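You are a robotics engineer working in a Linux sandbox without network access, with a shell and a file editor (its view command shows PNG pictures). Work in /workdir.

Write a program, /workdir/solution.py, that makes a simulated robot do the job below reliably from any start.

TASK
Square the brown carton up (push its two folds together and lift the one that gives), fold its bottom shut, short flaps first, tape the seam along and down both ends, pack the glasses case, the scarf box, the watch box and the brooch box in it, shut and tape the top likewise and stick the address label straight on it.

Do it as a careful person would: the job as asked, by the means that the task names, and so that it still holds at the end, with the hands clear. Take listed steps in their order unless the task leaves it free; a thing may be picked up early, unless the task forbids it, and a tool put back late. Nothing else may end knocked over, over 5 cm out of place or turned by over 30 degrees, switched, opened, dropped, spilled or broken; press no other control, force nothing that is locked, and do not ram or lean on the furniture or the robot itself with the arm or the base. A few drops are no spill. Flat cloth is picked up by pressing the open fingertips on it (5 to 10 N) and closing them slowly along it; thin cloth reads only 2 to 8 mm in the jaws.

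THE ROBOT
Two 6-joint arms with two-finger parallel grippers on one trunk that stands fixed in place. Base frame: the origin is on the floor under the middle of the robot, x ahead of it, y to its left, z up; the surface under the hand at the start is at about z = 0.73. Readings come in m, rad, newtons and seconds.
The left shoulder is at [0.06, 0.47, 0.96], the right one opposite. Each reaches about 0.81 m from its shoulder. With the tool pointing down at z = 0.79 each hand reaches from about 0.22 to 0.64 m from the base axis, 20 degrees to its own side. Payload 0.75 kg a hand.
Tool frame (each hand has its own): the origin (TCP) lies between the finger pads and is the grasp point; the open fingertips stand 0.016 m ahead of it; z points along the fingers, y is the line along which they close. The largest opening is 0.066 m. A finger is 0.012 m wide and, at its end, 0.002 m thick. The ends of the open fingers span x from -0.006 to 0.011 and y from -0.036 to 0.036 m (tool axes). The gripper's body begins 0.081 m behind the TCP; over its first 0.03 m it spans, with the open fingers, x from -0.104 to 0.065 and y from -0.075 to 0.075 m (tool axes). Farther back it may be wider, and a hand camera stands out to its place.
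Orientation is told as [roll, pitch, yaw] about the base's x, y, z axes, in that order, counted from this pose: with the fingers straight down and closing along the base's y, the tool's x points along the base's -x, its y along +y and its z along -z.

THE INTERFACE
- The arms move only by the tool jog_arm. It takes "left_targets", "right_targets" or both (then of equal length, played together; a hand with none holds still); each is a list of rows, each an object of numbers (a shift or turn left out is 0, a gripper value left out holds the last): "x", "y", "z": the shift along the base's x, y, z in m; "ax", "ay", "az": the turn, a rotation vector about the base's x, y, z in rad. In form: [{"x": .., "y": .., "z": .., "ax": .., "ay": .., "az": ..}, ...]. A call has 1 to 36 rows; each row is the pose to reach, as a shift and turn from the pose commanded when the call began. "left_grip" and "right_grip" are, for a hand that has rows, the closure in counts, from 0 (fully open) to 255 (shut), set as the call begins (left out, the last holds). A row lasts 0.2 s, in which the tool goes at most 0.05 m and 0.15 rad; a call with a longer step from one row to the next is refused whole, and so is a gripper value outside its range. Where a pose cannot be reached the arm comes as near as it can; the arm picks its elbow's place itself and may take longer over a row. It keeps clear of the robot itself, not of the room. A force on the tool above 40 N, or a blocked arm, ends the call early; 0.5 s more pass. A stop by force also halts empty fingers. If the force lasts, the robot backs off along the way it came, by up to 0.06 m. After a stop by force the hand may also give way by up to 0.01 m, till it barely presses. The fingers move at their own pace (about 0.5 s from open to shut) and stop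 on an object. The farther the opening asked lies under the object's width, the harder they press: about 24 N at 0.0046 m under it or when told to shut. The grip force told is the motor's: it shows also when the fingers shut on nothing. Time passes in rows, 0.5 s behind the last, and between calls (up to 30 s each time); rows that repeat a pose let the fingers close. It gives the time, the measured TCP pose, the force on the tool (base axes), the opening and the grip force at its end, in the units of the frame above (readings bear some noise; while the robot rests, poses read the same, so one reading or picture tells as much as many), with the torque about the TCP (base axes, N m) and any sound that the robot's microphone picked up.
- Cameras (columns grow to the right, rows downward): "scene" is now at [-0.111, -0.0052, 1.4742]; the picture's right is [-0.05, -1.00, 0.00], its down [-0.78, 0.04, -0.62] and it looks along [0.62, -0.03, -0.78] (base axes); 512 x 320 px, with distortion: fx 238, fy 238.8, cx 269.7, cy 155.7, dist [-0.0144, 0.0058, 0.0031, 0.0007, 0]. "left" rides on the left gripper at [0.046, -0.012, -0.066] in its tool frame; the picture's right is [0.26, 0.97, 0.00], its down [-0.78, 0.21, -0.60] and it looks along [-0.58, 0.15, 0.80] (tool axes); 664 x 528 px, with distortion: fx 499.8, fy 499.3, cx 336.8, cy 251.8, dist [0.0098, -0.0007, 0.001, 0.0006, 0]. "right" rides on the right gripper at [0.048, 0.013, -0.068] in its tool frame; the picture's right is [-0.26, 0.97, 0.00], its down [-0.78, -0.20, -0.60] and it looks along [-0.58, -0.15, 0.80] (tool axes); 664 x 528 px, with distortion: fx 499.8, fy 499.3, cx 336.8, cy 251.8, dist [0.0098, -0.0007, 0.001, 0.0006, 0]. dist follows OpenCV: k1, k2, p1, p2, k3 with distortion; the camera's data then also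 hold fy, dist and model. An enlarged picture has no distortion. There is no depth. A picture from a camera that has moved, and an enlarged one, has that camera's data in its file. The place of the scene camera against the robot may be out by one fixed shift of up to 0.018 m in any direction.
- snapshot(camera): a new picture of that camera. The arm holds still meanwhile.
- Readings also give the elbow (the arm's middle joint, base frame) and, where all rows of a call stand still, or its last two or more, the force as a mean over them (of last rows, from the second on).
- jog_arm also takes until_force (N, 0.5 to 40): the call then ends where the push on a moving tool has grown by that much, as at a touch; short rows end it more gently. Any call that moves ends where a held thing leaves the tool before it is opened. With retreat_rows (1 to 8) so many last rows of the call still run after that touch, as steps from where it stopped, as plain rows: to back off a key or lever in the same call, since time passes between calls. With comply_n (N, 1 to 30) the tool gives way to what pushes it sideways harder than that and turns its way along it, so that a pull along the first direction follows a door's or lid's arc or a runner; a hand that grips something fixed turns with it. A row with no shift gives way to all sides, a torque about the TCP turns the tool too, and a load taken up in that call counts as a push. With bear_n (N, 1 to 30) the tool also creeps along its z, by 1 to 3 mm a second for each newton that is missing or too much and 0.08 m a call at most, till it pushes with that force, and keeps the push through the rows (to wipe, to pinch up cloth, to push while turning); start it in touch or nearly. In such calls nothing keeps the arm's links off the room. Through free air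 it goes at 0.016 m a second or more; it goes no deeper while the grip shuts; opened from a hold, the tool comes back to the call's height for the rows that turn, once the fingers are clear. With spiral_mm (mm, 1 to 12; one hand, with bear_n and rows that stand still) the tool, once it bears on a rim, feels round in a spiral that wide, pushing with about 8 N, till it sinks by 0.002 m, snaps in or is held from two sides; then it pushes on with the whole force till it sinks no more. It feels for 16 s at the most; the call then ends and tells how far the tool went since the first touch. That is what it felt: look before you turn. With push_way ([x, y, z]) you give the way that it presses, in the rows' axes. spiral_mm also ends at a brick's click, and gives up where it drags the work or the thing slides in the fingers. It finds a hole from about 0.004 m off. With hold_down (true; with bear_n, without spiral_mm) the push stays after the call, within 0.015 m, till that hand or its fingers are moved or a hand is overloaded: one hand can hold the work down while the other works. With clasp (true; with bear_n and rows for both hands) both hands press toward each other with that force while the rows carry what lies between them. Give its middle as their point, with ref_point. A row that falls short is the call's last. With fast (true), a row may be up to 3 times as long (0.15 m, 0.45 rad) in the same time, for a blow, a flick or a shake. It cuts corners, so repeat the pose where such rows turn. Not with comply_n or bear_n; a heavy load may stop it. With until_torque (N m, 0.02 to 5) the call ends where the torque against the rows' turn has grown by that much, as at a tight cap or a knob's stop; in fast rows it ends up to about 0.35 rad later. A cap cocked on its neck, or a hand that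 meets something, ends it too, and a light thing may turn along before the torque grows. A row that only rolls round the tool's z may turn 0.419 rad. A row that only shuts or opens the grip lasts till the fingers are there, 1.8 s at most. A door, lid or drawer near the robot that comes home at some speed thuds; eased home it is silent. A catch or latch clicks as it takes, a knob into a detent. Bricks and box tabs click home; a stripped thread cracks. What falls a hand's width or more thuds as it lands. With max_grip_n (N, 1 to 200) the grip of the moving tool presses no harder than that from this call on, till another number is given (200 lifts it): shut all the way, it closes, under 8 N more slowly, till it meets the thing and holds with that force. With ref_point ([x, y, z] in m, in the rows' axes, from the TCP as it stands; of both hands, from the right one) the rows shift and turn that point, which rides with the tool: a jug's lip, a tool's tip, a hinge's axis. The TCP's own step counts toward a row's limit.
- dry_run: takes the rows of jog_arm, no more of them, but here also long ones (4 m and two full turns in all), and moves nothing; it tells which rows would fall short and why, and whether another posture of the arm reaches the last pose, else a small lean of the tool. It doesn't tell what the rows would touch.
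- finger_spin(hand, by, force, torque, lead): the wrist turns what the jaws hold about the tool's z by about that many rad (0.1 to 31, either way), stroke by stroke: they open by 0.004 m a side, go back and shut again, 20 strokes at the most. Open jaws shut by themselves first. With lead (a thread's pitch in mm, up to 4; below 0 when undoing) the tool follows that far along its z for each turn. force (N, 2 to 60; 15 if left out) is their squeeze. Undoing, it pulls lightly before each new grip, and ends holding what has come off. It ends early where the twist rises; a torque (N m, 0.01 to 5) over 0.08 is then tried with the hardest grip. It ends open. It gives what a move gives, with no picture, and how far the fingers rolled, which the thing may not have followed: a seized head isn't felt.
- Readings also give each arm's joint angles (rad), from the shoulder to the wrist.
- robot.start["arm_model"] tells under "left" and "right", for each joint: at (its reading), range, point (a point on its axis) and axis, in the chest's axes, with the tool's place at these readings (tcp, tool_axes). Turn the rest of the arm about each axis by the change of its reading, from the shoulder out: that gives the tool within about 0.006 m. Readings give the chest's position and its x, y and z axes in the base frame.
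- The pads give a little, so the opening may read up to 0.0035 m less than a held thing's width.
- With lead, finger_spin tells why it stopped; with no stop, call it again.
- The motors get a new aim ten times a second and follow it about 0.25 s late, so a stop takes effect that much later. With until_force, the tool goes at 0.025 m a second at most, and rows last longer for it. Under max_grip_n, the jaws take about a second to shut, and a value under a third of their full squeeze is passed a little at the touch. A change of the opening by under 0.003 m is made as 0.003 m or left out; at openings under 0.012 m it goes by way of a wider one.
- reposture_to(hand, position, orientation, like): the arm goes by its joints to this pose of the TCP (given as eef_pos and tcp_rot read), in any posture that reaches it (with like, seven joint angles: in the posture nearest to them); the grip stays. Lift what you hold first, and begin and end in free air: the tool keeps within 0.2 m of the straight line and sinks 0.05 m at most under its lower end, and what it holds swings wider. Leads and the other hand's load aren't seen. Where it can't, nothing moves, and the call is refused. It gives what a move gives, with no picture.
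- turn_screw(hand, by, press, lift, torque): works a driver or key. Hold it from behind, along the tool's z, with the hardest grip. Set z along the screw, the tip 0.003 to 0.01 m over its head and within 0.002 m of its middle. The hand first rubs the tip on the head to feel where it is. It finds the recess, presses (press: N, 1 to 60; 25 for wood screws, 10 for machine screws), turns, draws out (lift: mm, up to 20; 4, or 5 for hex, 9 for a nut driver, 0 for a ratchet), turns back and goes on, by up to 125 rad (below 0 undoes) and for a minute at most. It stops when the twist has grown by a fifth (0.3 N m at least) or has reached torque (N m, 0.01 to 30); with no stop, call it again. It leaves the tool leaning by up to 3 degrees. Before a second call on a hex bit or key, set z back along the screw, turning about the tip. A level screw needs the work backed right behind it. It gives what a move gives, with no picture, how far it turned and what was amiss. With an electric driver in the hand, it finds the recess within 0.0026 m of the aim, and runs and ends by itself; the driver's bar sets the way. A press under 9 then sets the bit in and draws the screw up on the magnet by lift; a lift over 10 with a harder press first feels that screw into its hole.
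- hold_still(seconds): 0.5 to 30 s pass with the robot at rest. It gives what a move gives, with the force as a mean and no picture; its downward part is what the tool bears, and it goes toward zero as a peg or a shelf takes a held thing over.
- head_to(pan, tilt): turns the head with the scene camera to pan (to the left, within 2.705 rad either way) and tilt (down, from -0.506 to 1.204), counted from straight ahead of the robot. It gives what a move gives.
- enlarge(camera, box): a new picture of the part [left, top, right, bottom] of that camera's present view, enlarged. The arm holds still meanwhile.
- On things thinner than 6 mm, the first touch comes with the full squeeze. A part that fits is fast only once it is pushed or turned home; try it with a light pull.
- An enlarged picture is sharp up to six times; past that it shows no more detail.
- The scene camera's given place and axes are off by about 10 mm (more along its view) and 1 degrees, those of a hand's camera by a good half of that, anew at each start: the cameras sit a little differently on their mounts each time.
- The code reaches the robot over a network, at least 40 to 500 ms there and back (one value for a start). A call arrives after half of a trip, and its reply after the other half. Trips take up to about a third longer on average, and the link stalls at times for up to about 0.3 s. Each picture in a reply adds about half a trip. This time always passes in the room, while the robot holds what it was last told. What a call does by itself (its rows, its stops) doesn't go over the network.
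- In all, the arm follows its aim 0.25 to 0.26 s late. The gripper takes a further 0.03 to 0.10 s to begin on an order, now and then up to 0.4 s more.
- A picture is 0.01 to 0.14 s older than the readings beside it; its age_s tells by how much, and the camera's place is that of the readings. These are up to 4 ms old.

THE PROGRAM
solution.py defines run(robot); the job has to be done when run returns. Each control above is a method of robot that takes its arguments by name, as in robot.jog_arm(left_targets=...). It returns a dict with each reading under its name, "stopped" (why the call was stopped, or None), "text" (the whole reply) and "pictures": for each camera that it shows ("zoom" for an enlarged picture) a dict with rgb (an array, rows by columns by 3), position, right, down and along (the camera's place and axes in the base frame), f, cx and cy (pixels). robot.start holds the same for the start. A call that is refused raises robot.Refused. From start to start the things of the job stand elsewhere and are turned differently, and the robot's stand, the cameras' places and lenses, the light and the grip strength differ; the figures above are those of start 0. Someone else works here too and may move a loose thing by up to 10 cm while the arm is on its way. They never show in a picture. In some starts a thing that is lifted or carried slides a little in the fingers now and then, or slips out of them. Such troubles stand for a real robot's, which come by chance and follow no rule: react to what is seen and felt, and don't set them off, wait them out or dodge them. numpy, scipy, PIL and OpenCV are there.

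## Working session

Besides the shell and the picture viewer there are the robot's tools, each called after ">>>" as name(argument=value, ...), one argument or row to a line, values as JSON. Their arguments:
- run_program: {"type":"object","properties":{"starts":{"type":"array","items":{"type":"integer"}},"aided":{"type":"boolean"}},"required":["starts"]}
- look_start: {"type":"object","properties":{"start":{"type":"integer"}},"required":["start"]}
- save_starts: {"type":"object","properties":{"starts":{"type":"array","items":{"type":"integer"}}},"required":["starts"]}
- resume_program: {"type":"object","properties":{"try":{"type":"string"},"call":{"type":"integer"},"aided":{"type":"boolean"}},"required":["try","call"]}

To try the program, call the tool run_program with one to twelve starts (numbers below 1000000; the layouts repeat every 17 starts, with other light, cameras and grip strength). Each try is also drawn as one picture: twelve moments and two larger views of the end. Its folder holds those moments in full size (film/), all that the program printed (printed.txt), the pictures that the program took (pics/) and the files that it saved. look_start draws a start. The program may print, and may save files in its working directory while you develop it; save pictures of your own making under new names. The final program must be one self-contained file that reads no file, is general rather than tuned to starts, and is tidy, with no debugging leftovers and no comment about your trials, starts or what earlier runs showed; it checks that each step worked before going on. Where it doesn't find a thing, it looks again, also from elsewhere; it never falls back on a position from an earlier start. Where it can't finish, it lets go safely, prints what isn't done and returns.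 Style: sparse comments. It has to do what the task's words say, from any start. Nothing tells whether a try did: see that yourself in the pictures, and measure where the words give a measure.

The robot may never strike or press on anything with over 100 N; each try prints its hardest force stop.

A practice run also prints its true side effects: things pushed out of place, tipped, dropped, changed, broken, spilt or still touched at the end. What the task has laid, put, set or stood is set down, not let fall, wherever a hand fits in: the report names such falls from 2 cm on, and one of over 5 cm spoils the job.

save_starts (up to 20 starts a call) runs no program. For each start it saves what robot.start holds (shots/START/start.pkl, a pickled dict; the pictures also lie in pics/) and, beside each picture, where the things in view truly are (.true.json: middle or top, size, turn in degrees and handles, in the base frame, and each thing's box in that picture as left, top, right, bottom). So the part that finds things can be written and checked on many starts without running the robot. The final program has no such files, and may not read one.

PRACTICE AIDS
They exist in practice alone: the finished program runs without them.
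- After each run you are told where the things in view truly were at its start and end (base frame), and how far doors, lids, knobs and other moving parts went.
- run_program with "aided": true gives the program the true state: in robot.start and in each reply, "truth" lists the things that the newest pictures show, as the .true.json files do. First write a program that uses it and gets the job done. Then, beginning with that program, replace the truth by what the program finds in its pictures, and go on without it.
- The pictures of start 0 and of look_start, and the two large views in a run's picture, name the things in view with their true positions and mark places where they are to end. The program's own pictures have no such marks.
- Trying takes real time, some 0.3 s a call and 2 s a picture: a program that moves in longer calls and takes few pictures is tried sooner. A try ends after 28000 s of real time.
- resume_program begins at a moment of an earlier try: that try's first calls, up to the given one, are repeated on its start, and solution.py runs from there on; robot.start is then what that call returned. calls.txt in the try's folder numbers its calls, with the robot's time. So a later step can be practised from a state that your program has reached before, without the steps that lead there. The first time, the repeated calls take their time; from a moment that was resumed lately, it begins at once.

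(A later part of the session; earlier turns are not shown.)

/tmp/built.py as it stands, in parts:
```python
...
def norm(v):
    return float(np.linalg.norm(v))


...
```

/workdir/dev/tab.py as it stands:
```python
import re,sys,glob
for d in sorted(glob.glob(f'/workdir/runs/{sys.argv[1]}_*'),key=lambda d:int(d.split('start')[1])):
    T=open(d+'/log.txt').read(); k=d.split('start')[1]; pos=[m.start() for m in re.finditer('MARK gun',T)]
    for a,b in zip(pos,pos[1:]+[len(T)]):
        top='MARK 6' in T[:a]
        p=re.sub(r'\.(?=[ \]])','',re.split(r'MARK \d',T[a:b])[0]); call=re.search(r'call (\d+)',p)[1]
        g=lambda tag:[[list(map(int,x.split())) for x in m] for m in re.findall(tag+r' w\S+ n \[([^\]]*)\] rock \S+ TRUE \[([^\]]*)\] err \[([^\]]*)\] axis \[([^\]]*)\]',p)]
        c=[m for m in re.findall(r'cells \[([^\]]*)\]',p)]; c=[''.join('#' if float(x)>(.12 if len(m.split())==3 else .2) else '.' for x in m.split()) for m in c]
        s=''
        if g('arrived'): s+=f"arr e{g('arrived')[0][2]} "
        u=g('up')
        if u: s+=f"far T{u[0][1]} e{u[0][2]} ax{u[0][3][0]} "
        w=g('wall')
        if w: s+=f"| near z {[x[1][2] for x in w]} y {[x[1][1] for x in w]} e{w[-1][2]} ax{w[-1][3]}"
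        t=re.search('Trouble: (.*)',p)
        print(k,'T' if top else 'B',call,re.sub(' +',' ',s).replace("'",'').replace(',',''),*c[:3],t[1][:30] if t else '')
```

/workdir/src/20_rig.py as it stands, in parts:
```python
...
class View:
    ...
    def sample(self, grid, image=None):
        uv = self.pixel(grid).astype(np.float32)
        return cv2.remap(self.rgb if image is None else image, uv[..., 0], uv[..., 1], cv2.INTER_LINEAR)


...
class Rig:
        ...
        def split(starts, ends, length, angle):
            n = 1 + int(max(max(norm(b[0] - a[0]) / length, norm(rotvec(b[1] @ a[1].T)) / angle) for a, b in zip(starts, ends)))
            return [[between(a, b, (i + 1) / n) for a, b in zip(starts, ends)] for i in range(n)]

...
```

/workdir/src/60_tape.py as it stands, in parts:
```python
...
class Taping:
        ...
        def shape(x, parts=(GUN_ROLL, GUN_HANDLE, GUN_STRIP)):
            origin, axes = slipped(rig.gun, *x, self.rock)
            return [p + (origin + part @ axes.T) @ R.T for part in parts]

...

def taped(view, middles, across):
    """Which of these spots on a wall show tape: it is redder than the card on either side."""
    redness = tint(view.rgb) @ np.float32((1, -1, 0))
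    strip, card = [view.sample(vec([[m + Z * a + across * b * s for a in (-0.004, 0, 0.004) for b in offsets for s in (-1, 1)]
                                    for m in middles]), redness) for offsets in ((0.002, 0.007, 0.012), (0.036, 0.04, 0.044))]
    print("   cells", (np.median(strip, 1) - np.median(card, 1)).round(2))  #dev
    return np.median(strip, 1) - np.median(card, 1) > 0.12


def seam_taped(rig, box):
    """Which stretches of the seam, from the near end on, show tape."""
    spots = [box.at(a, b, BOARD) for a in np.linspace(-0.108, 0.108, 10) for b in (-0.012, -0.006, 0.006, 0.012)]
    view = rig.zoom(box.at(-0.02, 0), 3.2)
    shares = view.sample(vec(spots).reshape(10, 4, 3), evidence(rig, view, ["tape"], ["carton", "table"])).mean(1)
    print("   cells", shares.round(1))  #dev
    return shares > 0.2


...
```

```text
truly, at the start (base frame, m): brown carton middle [0.487, -0.145, 0.732], turned -90.0 degrees; glasses case middle [0.451, 0.083, 0.748], turned 80.0 degrees; brown carton inside top [0.442, -0.145, 0.818], turned -90.0 degrees; scarf box middle [0.565, 0.132, 0.745], turned 87.0 degrees; watch box middle [0.367, 0.055, 0.75], turned -88.0 degrees; brooch box middle [0.34, 0.246, 0.744], turned -116.0 degrees; address label middle [0.65, 0.115, 0.805], turned -90.0 degrees; brown carton front bottom flap middle [0.393, -0.145, 0.732], turned to 0.0 degrees (shut 90.0, open 0.0); brown carton left bottom flap middle [0.397, -0.11, 0.739], turned to 0.0 degrees (shut 90.0, open 0.0); brown carton back bottom flap middle [0.393, -0.315, 0.742], turned to 0.0 degrees (shut 90.0, open 0.0); brown carton left wall middle [0.487, -0.11, 0.739], turned to 2.0 degrees (shut 90.0, open 0.0); brown carton back wall middle [0.487, -0.315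, 0.742], turned to 178.0 degrees (shut 90.0, open 0.0); brown carton left top flap middle [0.577, -0.11, 0.739], turned to 0.0 degrees (shut 90.0, open 0.0); brown carton front top flap middle [0.581, -0.145, 0.732], turned to 0.0 degrees (shut 90.0, open 0.0); brown carton back top flap middle [0.581, -0.315, 0.742], turned to 0.0 degrees (shut 90.0, open 0.0); phone bridge middle [0.567, 0.295, 0.747], turned -90.0 degrees
truly, at the end (base frame, m): brown carton middle [0.384, -0.24, 0.782], turned 156.0 degrees; scarf box middle [0.369, -0.178, 0.752], turned 156.0 degrees; address label middle [0.425, -0.126, 0.835], turned -110.0 degrees; battery pack middle [0.392, 0.49, 0.753], turned -86.0 degrees; purple turntable middle [0.382, 0.655, 0.739], turned -90.0 degrees; side rail middle [0.567, 0.512, 0.747], turned -90.0 degrees; side rail middle [0.567, 0.462, 0.747], turned -90.0 degrees; red tape gun middle [0.525, -0.568, 0.759], turned 11.0 degrees; light bar middle [0.567, 0.411, 0.752], turned 0.0 degrees; bar rest middle [0.567, 0.4, 0.736], turned -90.0 degrees; light bar middle [0.567, 0.359, 0.752], turned 0.0 degrees; phone bridge middle [0.567, 0.295, 0.747], turned -90.0 degrees; orange t-shirt middle [0.59, -0.809, 0.76], its own corners (two of the hem, then the upper outer ends) [[0.603, -0.843, 0.737], [0.607, -0.816, 0.731], [0.675, -0.751, 0.731], [0.489, -0.837, 0.731]], the middle of its top edge [0.572, -0.765, 0.732], 21% lying open
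truly, parts that move: brown carton front bottom flap turns from 90 (shut) to 0 (open) degrees: 0 at the start, -1.7 to 90.4 on the way, 90 at the end; brown carton left bottom flap turns from 90 (shut) to 0 (open) degrees: 0 at the start, 0 to 148.1 on the way, 89.7 at the end; brown carton back bottom flap turns from 90 (shut) to 0 (open) degrees: 0 at the start, -2.1 to 90.4 on the way, 90 at the end; brown carton left wall turns from 90 (shut) to 0 (open) degrees: 2 at the start, 2 to 135 on the way, 89.8 at the end; brown carton back wall turns from 90 (shut) to 0 (open) degrees: 178 at the start, 45 to 178 on the way, 90.2 at the end; brown carton left top flap turns from 90 (shut) to 0 (open) degrees: 0 at the start, -1.5 to 126.1 on the way, 90 at the end; brown carton front top flap turns from 90 (shut) to 0 (open) degrees: 0 at the start, -83.5 to 90.3 on the way, 90.1 at the end; brown carton back top flap turns from 90 (shut) to 0 (open) degrees: 0 at the start, -83.4 to 90.3 on the way, 90.2 at the end
MARK 12:stick_the_label_on cpu 4 call 857 t=1363.7
label 0.9879809 [-3.058 -2.328  0.   ] 2.565557866433069

start 43: the program ran to its end; ended at 1448 s after 894 calls; force stops 0; side effects: none; picture: runs/113_start43/film.png
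truly, at the start (base frame, m): brown carton middle [0.421, -0.106, 0.732], turned -63.0 degrees; glasses case middle [0.422, 0.194, 0.748], turned -94.0 degrees; brown carton inside top [0.381, -0.126, 0.818], turned -63.0 degrees; scarf box middle [0.526, 0.178, 0.745], turned 94.0 degrees; watch box middle [0.317, 0.079, 0.75], turned 25.0 degrees; brooch box middle [0.319, 0.221, 0.744], turned -66.0 degrees; address label middle [0.616, 0.109, 0.805], turned -83.0 degrees; brown carton left bottom flap middle [0.325, -0.115, 0.739], turned to 0.0 degrees (shut 90.0, open 0.0); brown carton front bottom flap middle [0.338, -0.148, 0.732], turned to 0.0 degrees (shut 90.0, open 0.0); brown carton left wall middle [0.405, -0.074, 0.739], turned to 2.0 degrees (shut 90.0, open 0.0); brown carton left top flap middle [0.486, -0.034, 0.739], turned to 0.0 degrees (shut 90.0, open 0.0); brown carton front top flap middle [0.505, -0.063, 0.732], turned to 0.0 degrees (shut 90.0, open 0.0); brown carton back bottom flap middle [0.414, -0.3, 0.742], turned to 0.0 degrees (shut 90.0, open 0.0); brown carton back wall middle [0.498, -0.257, 0.742], turned to 178.0 degrees (shut 90.0, open 0.0); brown carton back top flap middle [0.582, -0.215, 0.742], turned to 0.0 degrees (shut 90.0, open 0.0); phone bridge middle [0.517, 0.345, 0.747], turned -90.0 degrees
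truly, at the end (base frame, m): brown carton middle [0.385, -0.228, 0.782], turned 153.0 degrees; brown carton inside top [0.425, -0.151, 0.738], turned 153.0 degrees; scarf box middle [0.374, -0.167, 0.752], turned -25.0 degrees; address label middle [0.445, -0.112, 0.835], turned -115.0 degrees; battery pack middle [0.342, 0.54, 0.753], turned -86.0 degrees; side rail middle [0.517, 0.512, 0.747], turned -90.0 degrees; light bar middle [0.517, 0.461, 0.752], turned 0.0 degrees; side rail middle [0.517, 0.562, 0.747], turned -90.0 degrees; light bar middle [0.517, 0.409, 0.752], turned 0.0 degrees; bar rest middle [0.517, 0.45, 0.736], turned -90.0 degrees; purple turntable middle [0.332, 0.705, 0.739], turned -90.0 degrees; orange t-shirt middle [0.54, -0.759, 0.76], its own corners (two of the hem, then the upper outer ends) [[0.553, -0.793, 0.737], [0.557, -0.766, 0.731], [0.625, -0.701, 0.731], [0.439, -0.787, 0.731]], the middle of its top edge [0.522, -0.715, 0.732], 21% lying open; phone bridge middle [0.517, 0.345, 0.747], turned -90.0 degrees; red tape gun middle [0.511, -0.469, 0.759], turned 21.0 degrees
truly, parts that move: brown carton left bottom flap turns from 90 (shut) to 0 (open) degrees: 0 at the start, 0 to 147.5 on the way, 89.7 at the end; brown carton front bottom flap turns from 90 (shut) to 0 (open) degrees: 0 at the start, -0.7 to 90.3 on the way, 90 at the end; brown carton left wall turns from 90 (shut) to 0 (open) degrees: 2 at the start, 2 to 135 on the way, 90.8 at the end; brown carton left top flap turns from 90 (shut) to 0 (open) degrees: 0 at the start, 0 to 126.2 on the way, 90 at the end; brown carton front top flap turns from 90 (shut) to 0 (open) degrees: 0 at the start, -84.2 to 90.3 on the way, 90 at the end; brown carton back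 bottom flap turns from 90 (shut) to 0 (open) degrees: 0 at the start, -0.3 to 90.3 on the way, 90 at the end; brown carton back wall turns from 90 (shut) to 0 (open) degrees: 178 at the start, 45 to 178 on the way, 89.2 at the end; brown carton back top flap turns from 90 (shut) to 0 (open) degrees: 0 at the start, -79.3 to 90.3 on the way, 90.3 at the end
MARK 12:stick_the_label_on cpu 5 call 894 t=1447.5
label 0.98548335 [-0.513  5.011  0.   ] 1.472516386624805

start 44: the program ran to its end; ended at 499 s after 264 calls; force stops 0; side effects: none; picture: runs/113_start44/film.png
truly, at the start (base frame, m): brown carton middle [0.474, -0.123, 0.732], turned -88.0 degrees; glasses case middle [0.405, 0.118, 0.748], turned -89.0 degrees; brown carton inside top [0.43, -0.125, 0.818], turned -88.0 degrees; scarf box middle [0.506, 0.125, 0.745], turned -87.0 degrees; watch box middle [0.312, 0.147, 0.75], turned -97.0 degrees; brooch box middle [0.47, 0.269, 0.744], turned 126.0 degrees; address label middle [0.632, 0.178, 0.805], turned -73.0 degrees; phone bridge middle [0.517, 0.345, 0.747], turned -90.0 degrees; brown carton left bottom flap middle [0.383, -0.091, 0.739], turned to 0.0 degrees (shut 90.0, open 0.0); brown carton front bottom flap middle [0.381, -0.126, 0.732], turned to 0.0 degrees (shut 90.0, open 0.0); light bar middle [0.517, 0.409, 0.752], turned 0.0 degrees; label feeder middle [0.657, 0.186, 0.767], turned -73.0 degrees; brown carton left wall middle [0.473, -0.088, 0.739], turned to 2.0 degrees (shut 90.0, open 0.0); brown carton back bottom flap middle [0.386, -0.296, 0.742], turned to 0.0 degrees (shut 90.0, open 0.0); light bar middle [0.517, 0.461, 0.752], turned 0.0 degrees; bar rest middle [0.517, 0.45, 0.736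], turned -90.0 degrees
truly, at the end (base frame, m): brown carton middle [0.379, -0.253, 0.866], turned -23.0 degrees; glasses case middle [0.405, 0.118, 0.748], turned -89.0 degrees; brown carton inside top [0.413, -0.173, 0.911], turned -23.0 degrees; scarf box middle [0.506, 0.125, 0.745], turned -87.0 degrees; watch box middle [0.312, 0.147, 0.75], turned -97.0 degrees; brooch box middle [0.47, 0.269, 0.744], turned 126.0 degrees; address label middle [0.632, 0.178, 0.805], turned -73.0 degrees; battery pack middle [0.342, 0.54, 0.753], turned -86.0 degrees; side rail middle [0.517, 0.512, 0.747], turned -90.0 degrees; light bar middle [0.517, 0.461, 0.752], turned 0.0 degrees; side rail middle [0.517, 0.562, 0.747], turned -90.0 degrees; purple turntable middle [0.332, 0.705, 0.739], turned -90.0 degrees; light bar middle [0.517, 0.409, 0.752], turned 0.0 degrees; bar rest middle [0.517, 0.45, 0.736], turned -90.0 degrees; orange t-shirt middle [0.54, -0.759, 0.76], its own corners (two of the hem, then the upper outer ends) [[0.553, -0.793, 0.737], [0.557, -0.766, 0.731], [0.625, -0.701, 0.731], [0.439, -0.787, 0.731]], the middle of its top edge [0.522, -0.715, 0.732], 21% lying open; phone bridge middle [0.517, 0.345, 0.747], turned -90.0 degrees
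truly, parts that move: brown carton left bottom flap turns from 90 (shut) to 0 (open) degrees: 0 at the start, 0 to 147.8 on the way, 89.8 at the end; brown carton front bottom flap turns from 90 (shut) to 0 (open) degrees: 0 at the start, -1.6 to 90.3 on the way, 53.4 at the end; brown carton left wall turns from 90 (shut) to 0 (open) degrees: 2 at the start, 2 to 135 on the way, 92 at the end; brown carton back bottom flap turns from 90 (shut) to 0 (open) degrees: 0 at the start, -1.8 to 90.3 on the way, 53.4 at the end; brown carton left top flap turns from 90 (shut) to 0 (open) degrees: 0 at the start, 0 to 0 on the way, 0 at the end; brown carton front top flap turns from 90 (shut) to 0 (open) degrees: 0 at the start, -0.4 to 4.6 on the way, 1.4 at the end; brown carton right bottom flap turns from 90 (shut) to 0 (open) degrees: -0 at the start, -0 to 144.4 on the way, 88.9 at the end; brown carton back wall turns from 90 (shut) to 0 (open) degrees: 178 at the start, 45 to 178 on the way, 88 at the end
MARK gun call 168 t=326.4
FAILED shut and tape the bottom

start 45: the program ran to its end; ended at 1410 s after 772 calls; force stops 0; side effects: none; picture: runs/113_start45/film.png
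truly, at the start (base frame, m): brown carton middle [0.487, -0.145, 0.732], turned -90.0 degrees; glasses case middle [0.448, 0.16, 0.748], turned 99.0 degrees; brown carton inside top [0.442, -0.145, 0.818], turned -90.0 degrees; scarf box middle [0.549, 0.12, 0.745], turned -71.0 degrees; watch box middle [0.34, 0.099, 0.75], turned -162.0 degrees; brooch box middle [0.35, 0.181, 0.744], turned 118.0 degrees; address label middle [0.65, 0.115, 0.805], turned -90.0 degrees; brown carton left bottom flap middle [0.397, -0.11, 0.739], turned to 0.0 degrees (shut 90.0, open 0.0); brown carton front bottom flap middle [0.393, -0.145, 0.732], turned to 0.0 degrees (shut 90.0, open 0.0); brown carton left wall middle [0.487, -0.11, 0.739], turned to 2.0 degrees (shut 90.0, open 0.0); brown carton back bottom flap middle [0.393, -0.315, 0.742], turned to 0.0 degrees (shut 90.0, open 0.0); brown carton back wall middle [0.487, -0.315, 0.742], turned to 178.0 degrees (shut 90.0, open 0.0); brown carton left top flap middle [0.577, -0.11, 0.739], turned to 0.0 degrees (shut 90.0, open 0.0); brown carton front top flap middle [0.581, -0.145, 0.732], turned to 0.0 degrees (shut 90.0, open 0.0); phone bridge middle [0.567, 0.295, 0.747], turned -90.0 degrees; brown carton back top flap middle [0.581, -0.315, 0.742], turned to 0.0 degrees (shut 90.0, open 0.0)
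truly, at the end (base frame, m): brown carton middle [0.384, -0.232, 0.782], turned 154.0 degrees; scarf box middle [0.369, -0.173, 0.752], turned 155.0 degrees; address label middle [0.442, -0.111, 0.835], turned -114.0 degrees; battery pack middle [0.392, 0.49, 0.753], turned -86.0 degrees; purple turntable middle [0.382, 0.655, 0.739], turned -90.0 degrees; red tape gun middle [0.514, -0.567, 0.759], turned 8.0 degrees; side rail middle [0.567, 0.512, 0.747], turned -90.0 degrees; side rail middle [0.567, 0.462, 0.747], turned -90.0 degrees; light bar middle [0.567, 0.411, 0.752], turned 0.0 degrees; bar rest middle [0.567, 0.4, 0.736], turned -90.0 degrees; light bar middle [0.567, 0.359, 0.752], turned 0.0 degrees; orange t-shirt middle [0.59, -0.809, 0.76], its own corners (two of the hem, then the upper outer ends) [[0.603, -0.843, 0.737], [0.607, -0.816, 0.731], [0.675, -0.751, 0.731], [0.489, -0.837, 0.731]], the middle of its top edge [0.572, -0.765, 0.732], 21% lying open; phone bridge middle [0.567, 0.295, 0.747], turned -90.0 degrees
truly, parts that move: brown carton left bottom flap turns from 90 (shut) to 0 (open) degrees: 0 at the start, 0 to 147.6 on the way, 89.7 at the end; brown carton front bottom flap turns from 90 (shut) to 0 (open) degrees: 0 at the start, -2.2 to 90.4 on the way, 90 at the end; brown carton left wall turns from 90 (shut) to 0 (open) degrees: 2 at the start, 2 to 135 on the way, 90.7 at the end; brown carton back bottom flap turns from 90 (shut) to 0 (open) degrees: 0 at the start, -2.7 to 90.4 on the way, 90 at the end; brown carton back wall turns from 90 (shut) to 0 (open) degrees: 178 at the start, 45 to 178 on the way, 89.3 at the end; brown carton left top flap turns from 90 (shut) to 0 (open) degrees: 0 at the start, -1.4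 to 125.7 on the way, 90 at the end; brown carton front top flap turns from 90 (shut) to 0 (open) degrees: 0 at the start, -84.1 to 90.3 on the way, 90 at the end; brown carton back top flap turns from 90 (shut) to 0 (open) degrees: 0 at the start, -85.4 to 90.3 on the way, 90.2 at the end
MARK 12:stick_the_label_on cpu 4 call 772 t=1410.2
label 0.98605406 [4.396 6.365 0.   ] 0.7962071702397904

start 46: the program ran to its end; ended at 1480 s after 796 calls; force stops 0; side effects: none; picture: runs/113_start46/film.png
truly, at the start (base frame, m): brown carton middle [0.526, -0.181, 0.732], turned -92.0 degrees; glasses case middle [0.4, 0.048, 0.748], turned -96.0 degrees; brown carton inside top [0.481, -0.179, 0.818], turned -92.0 degrees; scarf box middle [0.484, 0.027, 0.745], turned -84.0 degrees; watch box middle [0.38, 0.186, 0.75], turned -165.0 degrees; brooch box middle [0.299, 0.089, 0.744], turned -105.0 degrees; address label middle [0.593, 0.072, 0.805], turned -73.0 degrees; brown carton front bottom flap middle [0.432, -0.178, 0.732], turned to 0.0 degrees (shut 90.0, open 0.0); brown carton left bottom flap middle [0.437, -0.143, 0.739], turned to 0.0 degrees (shut 90.0, open 0.0); brown carton back bottom flap middle [0.426, -0.347, 0.742], turned to 0.0 degrees (shut 90.0, open 0.0); brown carton left wall middle [0.527, -0.146, 0.739], turned to 2.0 degrees (shut 90.0, open 0.0); brown carton back wall middle [0.52, -0.351, 0.742], turned to 178.0 degrees (shut 90.0, open 0.0); phone bridge middle [0.517, 0.245, 0.747], turned -90.0 degrees; label feeder middle [0.618, 0.08, 0.767], turned -73.0 degrees; brown carton left top flap middle [0.617, -0.149, 0.739], turned to 0.0 degrees (shut 90.0, open 0.0); brown carton front top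 flap middle [0.62, -0.184, 0.732], turned to 0.0 degrees (shut 90.0, open 0.0)
truly, at the end (base frame, m): brown carton middle [0.38, -0.233, 0.782], turned 151.0 degrees; glasses case middle [0.406, -0.105, 0.755], turned -27.0 degrees; scarf box middle [0.365, -0.172, 0.752], turned 151.0 degrees; brooch box middle [0.509, -0.167, 0.751], turned -121.0 degrees; address label middle [0.593, 0.072, 0.805], turned -73.0 degrees; battery pack middle [0.342, 0.44, 0.753], turned -86.0 degrees; purple turntable middle [0.332, 0.605, 0.739], turned -90.0 degrees; side rail middle [0.517, 0.462, 0.747], turned -90.0 degrees; red tape gun middle [0.485, -0.602, 0.759], turned 11.0 degrees; side rail middle [0.517, 0.412, 0.747], turned -90.0 degrees; light bar middle [0.517, 0.361, 0.752], turned 0.0 degrees; bar rest middle [0.517, 0.35, 0.736], turned -90.0 degrees; light bar middle [0.517, 0.309, 0.752], turned 0.0 degrees; orange t-shirt middle [0.54, -0.859, 0.76], its own corners (two of the hem, then the upper outer ends) [[0.554, -0.893, 0.737], [0.557, -0.866, 0.731], [0.625, -0.801, 0.731], [0.439, -0.887, 0.731]], the middle of its top edge [0.522, -0.815, 0.732], 21% lying open; phone bridge middle [0.517, 0.245, 0.747], turned -90.0 degrees; slotted post middle [0.477, 0.84, 0.817], turned -90.0 degrees
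truly, parts that move: brown carton front bottom flap turns from 90 (shut) to 0 (open) degrees: 0 at the start, -1.5 to 90.4 on the way, 90 at the end; brown carton left bottom flap turns from 90 (shut) to 0 (open) degrees: 0 at the start, 0 to 147.9 on the way, 89.7 at the end; brown carton back bottom flap turns from 90 (shut) to 0 (open) degrees: 0 at the start, -1.5 to 90.4 on the way, 90 at the end; brown carton left wall turns from 90 (shut) to 0 (open) degrees: 2 at the start, 2 to 135 on the way, 90.5 at the end; brown carton back wall turns from 90 (shut) to 0 (open) degrees: 178 at the start, 45 to 178 on the way, 89.5 at the end; brown carton left top flap turns from 90 (shut) to 0 (open) degrees: 0 at the start, 0 to 126.2 on the way, 87.9 at the end; brown carton front top flap turns from 90 (shut) to 0 (open) degrees: 0 at the start, -84.4 to 90.3 on the way, 53.2 at the end; brown carton right bottom flap turns from 90 (shut) to 0 (open) degrees: -0 at the start, -0 to 148.1 on the way, 89.7 at the end
MARK gun call 761 t=1399.2
FAILED shut and tape the top

start 47: the program ran to its end; ended at 1247 s after 751 calls; force stops 0; side effects: none; picture: runs/113_start47/film.png
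truly, at the start (base frame, m): brown carton middle [0.479, -0.192, 0.732], turned -76.0 degrees; glasses case middle [0.482, 0.044, 0.748], turned -85.0 degrees; brown carton inside top [0.436, -0.203, 0.818], turned -76.0 degrees; scarf box middle [0.558, 0.075, 0.745], turned -90.0 degrees; watch box middle [0.37, 0.037, 0.75], turned 113.0 degrees; brooch box middle [0.414, 0.269, 0.744], turned 5.0 degrees; address label middle [0.659, 0.137, 0.805], turned -87.0 degrees; brown carton left bottom flap middle [0.383, -0.18, 0.739], turned to 0.0 degrees (shut 90.0, open 0.0); brown carton front bottom flap middle [0.388, -0.215, 0.732], turned to 0.0 degrees (shut 90.0, open 0.0); brown carton back bottom flap middle [0.43, -0.379, 0.742], turned to 0.0 degrees (shut 90.0, open 0.0); brown carton left wall middle [0.47, -0.158, 0.739], turned to 2.0 degrees (shut 90.0, open 0.0); brown carton back wall middle [0.521, -0.356, 0.742], turned to 178.0 degrees (shut 90.0, open 0.0); brown carton left top flap middle [0.557, -0.135, 0.739], turned to 0.0 degrees (shut 90.0, open 0.0); brown carton front top flap middle [0.57, -0.169, 0.732], turned to 0.0 degrees (shut 90.0, open 0.0); phone bridge middle [0.567, 0.295, 0.747], turned -90.0 degrees; brown carton back top flap middle [0.612, -0.333, 0.742], turned to 0.0 degrees (shut 90.0, open 0.0)
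truly, at the end (base frame, m): brown carton middle [0.376, -0.234, 0.782], turned 156.0 degrees; brown carton inside top [0.411, -0.154, 0.738], turned 156.0 degrees; scarf box middle [0.365, -0.175, 0.752], turned -24.0 degrees; address label middle [0.429, -0.117, 0.835], turned -113.0 degrees; battery pack middle [0.392, 0.49, 0.753], turned -86.0 degrees; purple turntable middle [0.382, 0.655, 0.739], turned -90.0 degrees; red tape gun middle [0.51, -0.575, 0.759], turned 6.0 degrees; side rail middle [0.567, 0.512, 0.747], turned -90.0 degrees; side rail middle [0.567, 0.462, 0.747], turned -90.0 degrees; light bar middle [0.567, 0.411, 0.752], turned 0.0 degrees; bar rest middle [0.567, 0.4, 0.736], turned -90.0 degrees; light bar middle [0.567, 0.359, 0.752], turned 0.0 degrees; phone bridge middle [0.567, 0.295, 0.747], turned -90.0 degrees; orange t-shirt middle [0.59, -0.809, 0.76], its own corners (two of the hem, then the upper outer ends) [[0.604, -0.843, 0.737], [0.607, -0.816, 0.731], [0.675, -0.751, 0.731], [0.489, -0.837, 0.731]], the middle of its top edge [0.572, -0.765, 0.732], 21% lying open
truly, parts that move: brown carton left bottom flap turns from 90 (shut) to 0 (open) degrees: 0 at the start, 0 to 148 on the way, 89.7 at the end; brown carton front bottom flap turns from 90 (shut) to 0 (open) degrees: 0 at the start, -1.3 to 90.4 on the way, 90 at the end; brown carton back bottom flap turns from 90 (shut) to 0 (open) degrees: 0 at the start, 0 to 90.4 on the way, 90 at the end; brown carton left wall turns from 90 (shut) to 0 (open) degrees: 2 at the start, 2 to 135 on the way, 90.9 at the end; brown carton back wall turns from 90 (shut) to 0 (open) degrees: 178 at the start, 45 to 178 on the way, 89.1 at the end; brown carton left top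 flap turns from 90 (shut) to 0 (open) degrees: 0 at the start, -1.4 to 126.1 on the way, 90 at the end; brown carton front top flap turns from 90 (shut) to 0 (open) degrees: 0 at the start, -83.8 to 90.3 on the way, 90.1 at the end; brown carton back top flap turns from 90 (shut) to 0 (open) degrees: 0 at the start, -84.8 to 90.3 on the way, 90.2 at the end
MARK 12:stick_the_label_on cpu 4 call 751 t=1247.4
label 0.98736185 [1.184 2.716 0.   ] 0.851802838193243
```

```bash
cd /workdir; grep -c . runs/113*/log.txt | tr '\n' ' '; echo; grep -H "Trouble\|again\|left the tool" runs/113*/log.txt | sed 's/runs.113_//; s/.log.txt//' | cut -c1-170; python dev/tab.py 113 2>&1 | cut -c1-200 | head -70
```

```text
runs/113_start36/log.txt:210 runs/113_start37/log.txt:191 runs/113_start38/log.txt:205 runs/113_start39/log.txt:192 runs/113_start40/log.txt:252 runs/113_start41/log.txt:370 runs/113_start42/log.txt:231 runs/113_start43/log.txt:213 runs/113_start44/log.txt:60 runs/113_start45/log.txt:190 runs/113_start46/log.txt:189 runs/113_start47/log.txt:188 
start36:Trouble: the address label is not seen as it should be
start38:   [397]>> stopped in row 5 (left hand): the held thing left the tool; the commanded pose is now the measured one
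start38:Packing on: stopped in row 5 (left hand): the held thing left the tool; the commanded pose is now the measured one
start38:   [413]>> stopped in row 5 (left hand): the held thing left the tool; the commanded pose is now the measured one
start38:Packing on: stopped in row 5 (left hand): the held thing left the tool; the commanded pose is now the measured one
start40:   r 0.0/1.4   hold -23.0 -4.0 match 0.94 0.38   hold -23.6 -3.6 match 0.93 0.37   r 0.0/1.5   hold -23.0 -3.0 match 0.93 0.37   hold -23.5 -3.2 match 0.93 0.37  
start41:Trouble: the tape does not cover the seam and both ends
start41:Trouble: the tape does not cover the seam and both ends
start41:Trouble: the tape does not cover the seam and both ends
start42:   [357]>> stopped in row 6 (right hand): the held thing left the tool; the commanded pose is now the measured one
start42:Packing on: stopped in row 6 (right hand): the held thing left the tool; the commanded pose is now the measured one
start42:   [439]>> stopped in row 5 (right hand): the held thing left the tool; the commanded pose is now the measured one
start42:Packing on: stopped in row 5 (right hand): the held thing left the tool; the commanded pose is now the measured one
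start42:   [540]>> stopped in row 1 (left hand): the held thing left the tool; the commanded pose is now the measured one
start42:Packing on: stopped in row 1 (left hand): the held thing left the tool; the commanded pose is now the measured one
start42:   [559]>> stopped in row 5 (left hand): the held thing left the tool; the commanded pose is now the measured one
start42:Packing on: stopped in row 5 (left hand): the held thing left the tool; the commanded pose is now the measured one
start43:Squaring again: stopped in row 19 (right hand): the arm was blocked (hand on something outside); the commanded pose is now the measured one
start43:Squaring again: stopped in row 3 (right hand): the arm was blocked (hand on something outside); the commanded pose is now the measured one
start43:   [491]>> stopped in row 5 (right hand): the held thing left the tool; the commanded pose is now the measured one
start43:Packing on: stopped in row 5 (right hand): the held thing left the tool; the commanded pose is now the measured one
start44:Trouble: out of reach
start44:Trouble: the tape gun is not seen as it should be
start44:Trouble: the tape gun is not seen as it should be
start46:Trouble: the carton is not seen as it should be
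start46:Trouble: the carton is not seen as it should be
start46:Trouble: the carton is not seen as it should be
36 B 228 arr e[1 0 -3] far T[138 -1 -6] e[1 -1 -3] ax2 | near z [-5 -27 -51] y [0 0 0] e[5 0 -3] ax[-2 3] ### ########## ### 
36 T 695 arr e[2 0 -2] far T[134 0 7] e[0 -1 -2] ax0 | near z [-7 -32 -57] y [9 9 10] e[5 1 -4] ax[-2 3] ### ########## ### 
37 B 172 arr e[0 0 -1] far T[139 0 -6] e[-2 -1 0] ax5 | near z [1 -23 -46] y [-9 -8 -8] e[5 -3 -1] ax[-5 4] ### ########## ### 
37 T 591 arr e[2 0 -2] far T[138 -4 -4] e[0 -1 -2] ax3 | near z [-4 -27 -50] y [0 0 0] e[4 -1 -3] ax[-5 5] ### ########## ### 
38 B 164 arr e[0 0 -2] far T[129 6 10] e[-1 -1 -2] ax3 | near z [-14 -35 -59] y [-3 -2 -2] e[5 -1 -3] ax[-2 3] ### ########## ### 
38 T 629 arr e[4 0 -1] far T[139 -4 -1] e[-2 -1 -1] ax3 | near z [-11 -33 -57] y [-2 -1 -2] e[5 -1 -3] ax[-5 4] ### ########## ### 
39 B 153 arr e[3 -1 1] far T[138 -4 -6] e[0 -1 0] ax2 | near z [-7 -32 -54] y [-5 -6 -6] e[7 -3 -1] ax[-6 2] ### ########## ### 
39 T 602 arr e[3 -1 -1] far T[132 3 7] e[1 -2 -3] ax2 | near z [-6 -28 -53] y [0 1 0] e[5 -1 -3] ax[-3 4] ### ########## ### 
40 B 155 arr e[3 -1 -2] far T[137 4 -5] e[2 -1 -3] ax3 | near z [-5 -26 -51] y [0 1 -2] e[6 0 -3] ax[-2 3] ### ########## #.. 
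40 B 302  ########## the tape gun is not seen in th
40 B 348 arr e[2 -1 -2] far T[131 8 10] e[3 -1 -3] ax0 | near z [-11 -36 -58] y [-2 -1 -1] e[6 0 -5] ax[-1 3] ### ########## ##. 
40 B 475 arr e[1 -1 -3] | near z [-15 -41 -66] y [-4 -3 -3] e[5 -2 -5] ax[-2 3] ########## ### 
40 T 855 arr e[4 -1 -3] far T[132 -3 8] e[1 -2 -3] ax0 | near z [-7 -32 -56] y [1 -2 -2] e[9 -2 -6] ax[-7 2] ### ########## ### 
41 B 166 arr e[5 -1 1] far T[138 -1 -4] e[2 -1 0] ax1 | near z [-7 -30 -53] y [0 1 1] e[7 -1 0] ax[-3 1] ### ########## ### 
41 T 597 arr e[1 0 0] far T[139 -1 -1] e[2 -1 -1] ax0 | near z [-5 -28 -52] y [0 1 1] e[10 -2 -1] ax[-8 0] ..# ########## ### 
41 T 726 arr e[2 -1 1] far T[139 -5 -7] e[2 -2 0] ax-1  ..# ########## ### 
41 T 781 arr e[3 -2 -1] far T[138 -18 -3] e[-1 -3 -2] ax3  ..# ########## ### 
41 T 838 arr e[2 -2 -1] far T[137 -2 -3] e[1 -3 -3] ax1  ..# ########## ### the tape does not cover the se
41 T 908 arr e[3 -2 -1] far T[137 -10 -5] e[2 -3 -3] ax-1 | near z [-10 -31 -59] y [-7 -6 -7] e[6 -3 -3] ax[-6 4] .## ########## ### 
41 T 1020 arr e[2 -1 1] far T[139 -5 -3] e[2 -1 0] ax0  ..# ########## ### 
41 T 1068 arr e[0 0 0] far T[138 -11 -3] e[1 -2 -1] ax1  .## ########## ### 
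41 T 1120 arr e[2 -2 -3] far T[137 8 -6] e[2 1 -1] ax0  ..# ########## ### the tape does not cover the se
41 T 1188 arr e[2 -1 -1] far T[136 -11 -6] e[0 -3 -3] ax1 | near z [-9 -31 -55] y [-10 -10 -10] e[5 -3 -3] ax[-5 5] .## ########## ### 
41 T 1318 arr e[2 -1 -1] far T[136 -8 -2] e[2 -3 -3] ax0  .## ########## ### 
41 T 1370 arr e[3 -1 -1] far T[135 -15 5] e[0 -3 -2] ax2  ..# ########## ### 
41 T 1426 arr e[2 -2 -1] far T[129 1 10] e[-1 -3 -2] ax3  ..# ########## ### the tape does not cover the se
42 B 164 arr e[2 -1 -2] far T[136 0 -1] e[1 -1 -4] ax2 | near z [-9 -32 -56] y [-11 -11 -10] e[5 -3 -4] ax[-5 5] ### ########## ### 
42 T 691 arr e[3 -1 -3] far T[137 2 -5] e[4 -1 -4] ax1 | near z [-3 -26 -52] y [2 0 0] e[5 0 -4] ax[-3 4] ### ########## ### 
43 B 218 arr e[1 -1 -2] far T[138 -3 -4] e[-2 -1 -3] ax4 | near z [-11 -36 -59] y [-13 -12 -12] e[4 -4 -4] ax[-7 5] ### ########## ### 
43 T 654 arr e[2 -1 -2] far T[136 -5 -8] e[4 -3 -4] ax-1 | near z [-3 -26 -49] y [-12 -8 -7] e[6 -3 -4] ax[-5 4] ### .......### ### 
43 T 783 arr e[3 -1 -2]  ########## ### 
44 B 168  .......... .......... out of reach
45 B 162 arr e[1 -1 -2] far T[137 -5 2] e[1 -1 -2] ax-1 | near z [-5 -28 -52] y [4 4 4] e[5 0 -2] ax[-5 3] ### ########## ### 
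45 T 586 arr e[2 0 -2] far T[137 -3 -4] e[0 -1 -2] ax1 | near z [-2 -27 -50] y [-1 0 1] e[4 0 -2] ax[-3 4] ### ########## ### 
46 B 179 arr e[2 -1 -2] far T[138 -9 -3] e[0 -2 -3] ax3 | near z [-5 -27 -52] y [-2 0 -1] e[5 0 -3] ax[-2 3] ### ########## ### 
46 T 624 arr e[-2 0 -1]  .......... the carton is not seen as it s
46 T 692 arr e[3 -1 -2]  .......... the carton is not seen as it s
46 T 761 arr e[3 -1 -3]  the carton is not seen as it s
47 B 156 arr e[2 -1 -2] far T[138 -3 -2] e[0 -1 -3] ax2 | near z [-11 -35 -56] y [-2 -1 -1] e[6 0 -3] ax[-3 3] ### ########## ### 
47 T 571 arr e[2 0 -2] far T[139 -6 -3] e[-1 -2 -3] ax4 | near z [-4 -27 -52] y [7 7 5] e[6 1 -3] ax[-2 2] ### ########## ### 
```

```bash
cd /workdir && grep cells runs/113_start41/log.txt | awk 'NF<8' | cut -c1-60 | head -14; python - <<'E'
import cv2,numpy as np,glob
w=cv2.imread(glob.glob('/workdir/runs/113_start41/**/walls.png',recursive=True)[0]); print(w.shape)
t=[w[:,i*280:(i+1)*280] for i in range(w.shape[1]//280)][:12]
cv2.imwrite('/workdir/v/a.png',np.vstack([np.hstack(t[i:i+6]) for i in (0,6)]))
E
```

```text
   cells [0.25 0.25 0.23]
   cells [0.66 0.56 0.49]
   cells [0.02 0.12 0.25]
   cells [0.35 0.31 0.3 ]
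   cells [0.02 0.11 0.25]
   cells [0.36 0.31 0.3 ]
   cells [0.01 0.12 0.26]
   cells [0.37 0.31 0.29]
   cells [0.01 0.11 0.26]
   cells [0.37 0.3  0.3 ]
   cells [0.02 0.13 0.25]
   cells [0.37 0.3  0.3 ]
   cells [0.   0.12 0.26]
   cells [0.37 0.31 0.31]
(200, 7280, 3)
```

View /workdir/v/a.png

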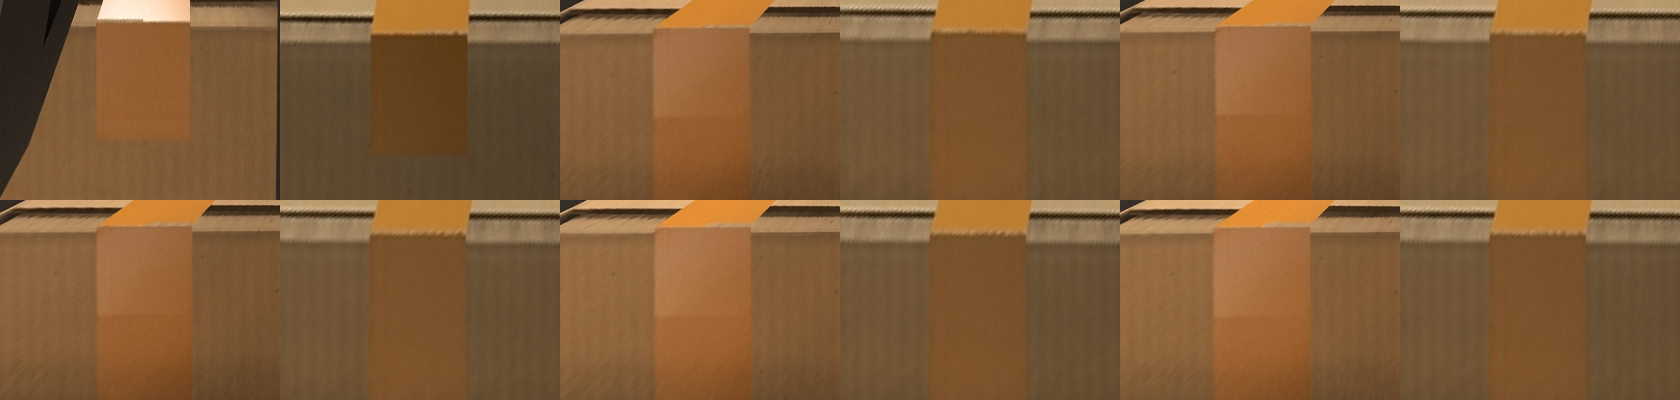

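```bash
cd /workdir && cat > dev/t50.py <<'E'
import cv2,numpy as np,glob
np.set_printoptions(precision=2,suppress=True,linewidth=170)
T=[];B=[]
def feats(a,b):
    a=np.median(a.reshape(-1,3),0)+4.; b=np.median(b.reshape(-1,3),0)+4.
    hue=lambda c:(c[0]-c[1])/(c[0]-c[2])
    la,lb=np.log(a),np.log(b)
    return [(la[0]-la[2])-(lb[0]-lb[2]),(la[0]-la[1])-(lb[0]-lb[1]),hue(a)-hue(b),la[0]-lb[0],np.linalg.norm(la-lb)]
for f in sorted(glob.glob('/workdir/runs/11[03]*/**/walls.png',recursive=True)):
    w=cv2.imread(f)[...,::-1].astype(float)
    for i in range(w.shape[1]//280):
        t=w[:,i*280:(i+1)*280]
        def at(depth):
            r=int((depth+.015)/.0005); rows=slice(r-8,r+9)
            return feats(t[rows,116:164],np.hstack([t[rows,52:68],t[rows,212:228]]))
        for d in (.01,.03): T.append(at(d)+[int(f.split('start')[1][:2]),i,d*100])
        if i<2: B.append(at(.075)+[int(f.split('start')[1][:2]),i,7.5])
T=np.array(T);B=np.array(B)
print(T[T[:,0]<0.2][:60]); print('bare'); print(np.percentile(B[:,:5],[0,10,50,90,100],axis=0)); print(B[B[:,4]>0.08])
E
python dev/t50.py
```

```text
[[ 0.01 -0.01 -0.02 -0.01  0.02 26.    3.    1.  ]
 [-0.01  0.01  0.02  0.    0.02 26.    3.    3.  ]
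 [-0.02  0.    0.01  0.    0.02 29.    3.    1.  ]
 [-0.01  0.02  0.03 -0.01  0.03 29.    3.    3.  ]
 [ 0.02  0.02  0.02  0.02  0.02 29.    5.    1.  ]
 [-0.01 -0.01 -0.01 -0.01  0.01 29.    5.    3.  ]
 [-0.01 -0.01 -0.02 -0.01  0.01 40.    1.    3.  ]
 [ 0.03  0.06  0.07  0.23  0.36 41.    2.    1.  ]
 [ 0.12  0.07  0.04  0.19  0.23 41.    2.    3.  ]
 [ 0.01  0.05  0.06  0.2   0.32 41.    4.    1.  ]
 [ 0.11  0.07  0.04  0.18  0.23 41.    4.    3.  ]
 [ 0.03  0.05  0.05  0.22  0.33 41.    6.    1.  ]
 [ 0.13  0.07  0.04  0.19  0.24 41.    6.    3.  ]
 [ 0.02  0.05  0.06  0.22  0.35 41.    8.    1.  ]
 [ 0.1   0.07  0.04  0.19  0.24 41.    8.    3.  ]
 [ 0.03  0.05  0.05  0.22  0.34 41.   10.    1.  ]
 [ 0.13  0.08  0.04  0.19  0.23 41.   10.    3.  ]
 [ 0.01  0.03  0.04  0.22  0.35 41.   12.    1.  ]
 [ 0.13  0.07  0.03  0.19  0.23 41.   12.    3.  ]
 [ 0.01  0.04  0.05  0.21  0.34 41.   14.    1.  ]
 [ 0.12  0.08  0.05  0.19  0.23 41.   14.    3.  ]
 [ 0.01  0.05  0.06  0.21  0.33 41.   16.    1.  ]
 [ 0.12  0.07  0.03  0.18  0.23 41.   16.    3.  ]
 [ 0.01  0.05  0.05  0.21  0.34 41.   18.    1.  ]
 [ 0.12  0.07  0.03  0.18  0.23 41.   18.    3.  ]
 [ 0.02  0.05  0.05  0.21  0.33 41.   20.    1.  ]
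 [ 0.13  0.07  0.03  0.18  0.22 41.   20.    3.  ]
 [ 0.03  0.05  0.06  0.22  0.33 41.   22.    1.  ]
 [ 0.11  0.07  0.04  0.19  0.24 41.   22.    3.  ]
 [ 0.03  0.06  0.06  0.22  0.33 41.   24.    1.  ]
 [ 0.14  0.08  0.05  0.18  0.21 41.   24.    3.  ]]
bare
[[-0.02 -0.02 -0.04 -0.03  0.  ]
 [-0.01 -0.01 -0.02 -0.02  0.01]
 [ 0.   -0.    0.    0.01  0.03]
 [ 0.03  0.01  0.02  0.03  0.05]
 [ 0.04  0.02  0.03  0.15  0.23]]
[[ 0.04  0.01 -0.01  0.15  0.23 46.    1.    7.5 ]]
```

```bash
cd /workdir && python - <<'E'
p='src/60_tape.py'; s=open(p).read()
a=s.index('def taped('); b=s.index('def seam_taped')
s=s[:a]+'''def taped(view, middles, across):
    """Which of these spots on a wall show tape: it is redder or, where it shines, brighter than the card on either side."""
    def colour(offsets):
        spots = vec([[m + Z * a + across * b for a in (-0.004, 0, 0.004) for b in offsets] for m in middles])
        return np.log(np.median(view.sample(spots), 1) + 4.0)

    strip = colour(np.linspace(-0.012, 0.012, 6))
    contrast = np.min([np.linalg.norm(strip - colour(s * vec(0.036, 0.04, 0.044)), axis=1) for s in (-1, 1)], 0)
    print("   cells", contrast.round(2))  #dev
    return contrast > 0.1


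'''+s[b:]
open(p,'w').write(s)
E
cat > dev/t50.py <<'E'
import cv2,numpy as np,glob
np.set_printoptions(precision=2,suppress=True,linewidth=170)
T=[];B=[]
L=lambda a:np.log(np.median(a.reshape(-1,3),0)+4.)
for f in sorted(glob.glob('/workdir/runs/1[01][0-9]*/**/walls.png',recursive=True)):
    w=cv2.imread(f)[...,::-1].astype(float)
    if w.shape[0]!=200: continue
    for i in range(w.shape[1]//280):
        t=w[:,i*280:(i+1)*280]
        def at(depth):
            r=int((depth+.015)/.0005); rows=slice(r-8,r+9)
            return min(np.linalg.norm(L(t[rows,116:164])-L(t[rows,c:c+16])) for c in (52,212))
        for d in (.01,.03): T.append(at(d))
        if i<2: B.append(at(.075))
print(np.sort(T)[:70],len(T)); print(np.sort(B)[-12:])
E
python dev/t50.py; sed -n '/MARK gun/,$p' runs/113_start44/log.txt | cut -c1-330
```

```text
[0.   0.   0.   0.   0.   0.   0.   0.   0.   0.   0.   0.   0.   0.   0.   0.   0.   0.   0.   0.   0.   0.   0.01 0.01 0.01 0.01 0.01 0.01 0.01 0.01 0.01 0.01 0.01
 0.01 0.01 0.01 0.01 0.01 0.01 0.01 0.01 0.01 0.01 0.01 0.01 0.01 0.01 0.02 0.02 0.02 0.02 0.02 0.02 0.02 0.02 0.02 0.02 0.02 0.02 0.02 0.02 0.02 0.02 0.02 0.02 0.02
 0.02 0.02 0.02 0.02] 696
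[0.06 0.06 0.06 0.07 0.07 0.07 0.07 0.08 0.09 0.09 0.11 0.2 ]
MARK gun call 168 t=326.4
   [170]>> right hand out of reach, approached as far as the arm can: row 25 (row 25: the arm is stretched; short by 0.025 m and 0.052 rad)
Trouble: out of reach
['<lambda>:44', 'seal:28', 'tape_seam:353', 'strip:300', 'arrive:201', 'go:237', 'travel:233', 'follow:138']
trouble: c=[ 0.41  -0.17   0.866] long=[-0.93  0.37  0.  ] up=[-0.  0. -1.] wall 92 B 90 90 90 90 T 0 ? ? 0
   [175]>> heard: thud, thud
   [176]>> right hand out of reach, approached as far as the arm can: row 1 (row 1: the arm is stretched; short by 0.004 m and 0.0 rad)
   cells [-1. -1. -1.  0.  0.  0. -1. -1. -1. -1.]
   crease 0 1.5   crease 15 1.5   crease 30 1.5   crease 44 1.5   crease 44 1.5folded: c=[ 0.411 -0.173  0.866] long=[-0.93  0.38 -0.  ] up=[ 0. -0. -1.] wall 91 B 90 90 90 90 T ? 0 3 -0
   tips [[ 50.   6.]
 [-33.   2.]]
held: c=[ 0.41  -0.171  0.866] long=[-0.93  0.37  0.  ] up=[-0.  0. -1.] wall 92 B 90 90 90 90 T 0 ? 2 1
   gap 0.98
   [205] miss tape gun #1 [0.095 0.964]
   [206] miss tape gun #2 [0.078 0.974]
   [209] miss tape gun #3 [0.088 0.923]
   [210] miss tape gun #4 [0.079 0.964]
   [213] miss tape gun #5 [0. 0.]
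Trouble: the tape gun is not seen as it should be
['<lambda>:44', 'seal:28', 'tape_seam:350', 'fetch_gun:108', 'approach:321', 'find:95', '_s:115', 'search:311']
trouble: c=[ 0.411 -0.17   0.866] long=[-0.93  0.37  0.  ] up=[-0.  0. -1.] wall 92 B 90 90 90 90 T 0 ? 1 1
   cells [-1. -1. -1.  0.  0.  0. -1. -1. -1. -1.]
   crease 0 1.5   crease 15 1.5   crease 30 1.5   crease 44 1.5   crease 44 1.5folded: c=[ 0.409 -0.174  0.866] long=[-0.93  0.37 -0.  ] up=[ 0. -0. -1.] wall 92 B 90 90 90 90 T ? 0 4 -1
   tips [[ 49.   7.]
 [-34.   1.]]
held: c=[ 0.41  -0.172  0.866] long=[-0.93  0.37  0.  ] up=[-0.  0. -1.] wall 92 B 90 90 90 90 T 0 ? 3 -0
   gap 0.98
   [247] miss tape gun #1 [0.1   0.965]
   [248] miss tape gun #2 [0.087 0.938]
   [251] miss tape gun #3 [0.089 0.984]
   [252] miss tape gun #4 [0.079 0.971]
   [255] miss tape gun #5 [0. 0.]
Trouble: the tape gun is not seen as it should be
['<lambda>:44', 'seal:28', 'tape_seam:350', 'fetch_gun:108', 'approach:321', 'find:95', '_s:115', 'search:311']
trouble: c=[ 0.41  -0.171  0.866] long=[-0.93  0.37  0.  ] up=[-0.  0. -1.] wall 92 B 90 90 90 90 T 0 ? 2 0
FAILED shut and tape the bottom
```

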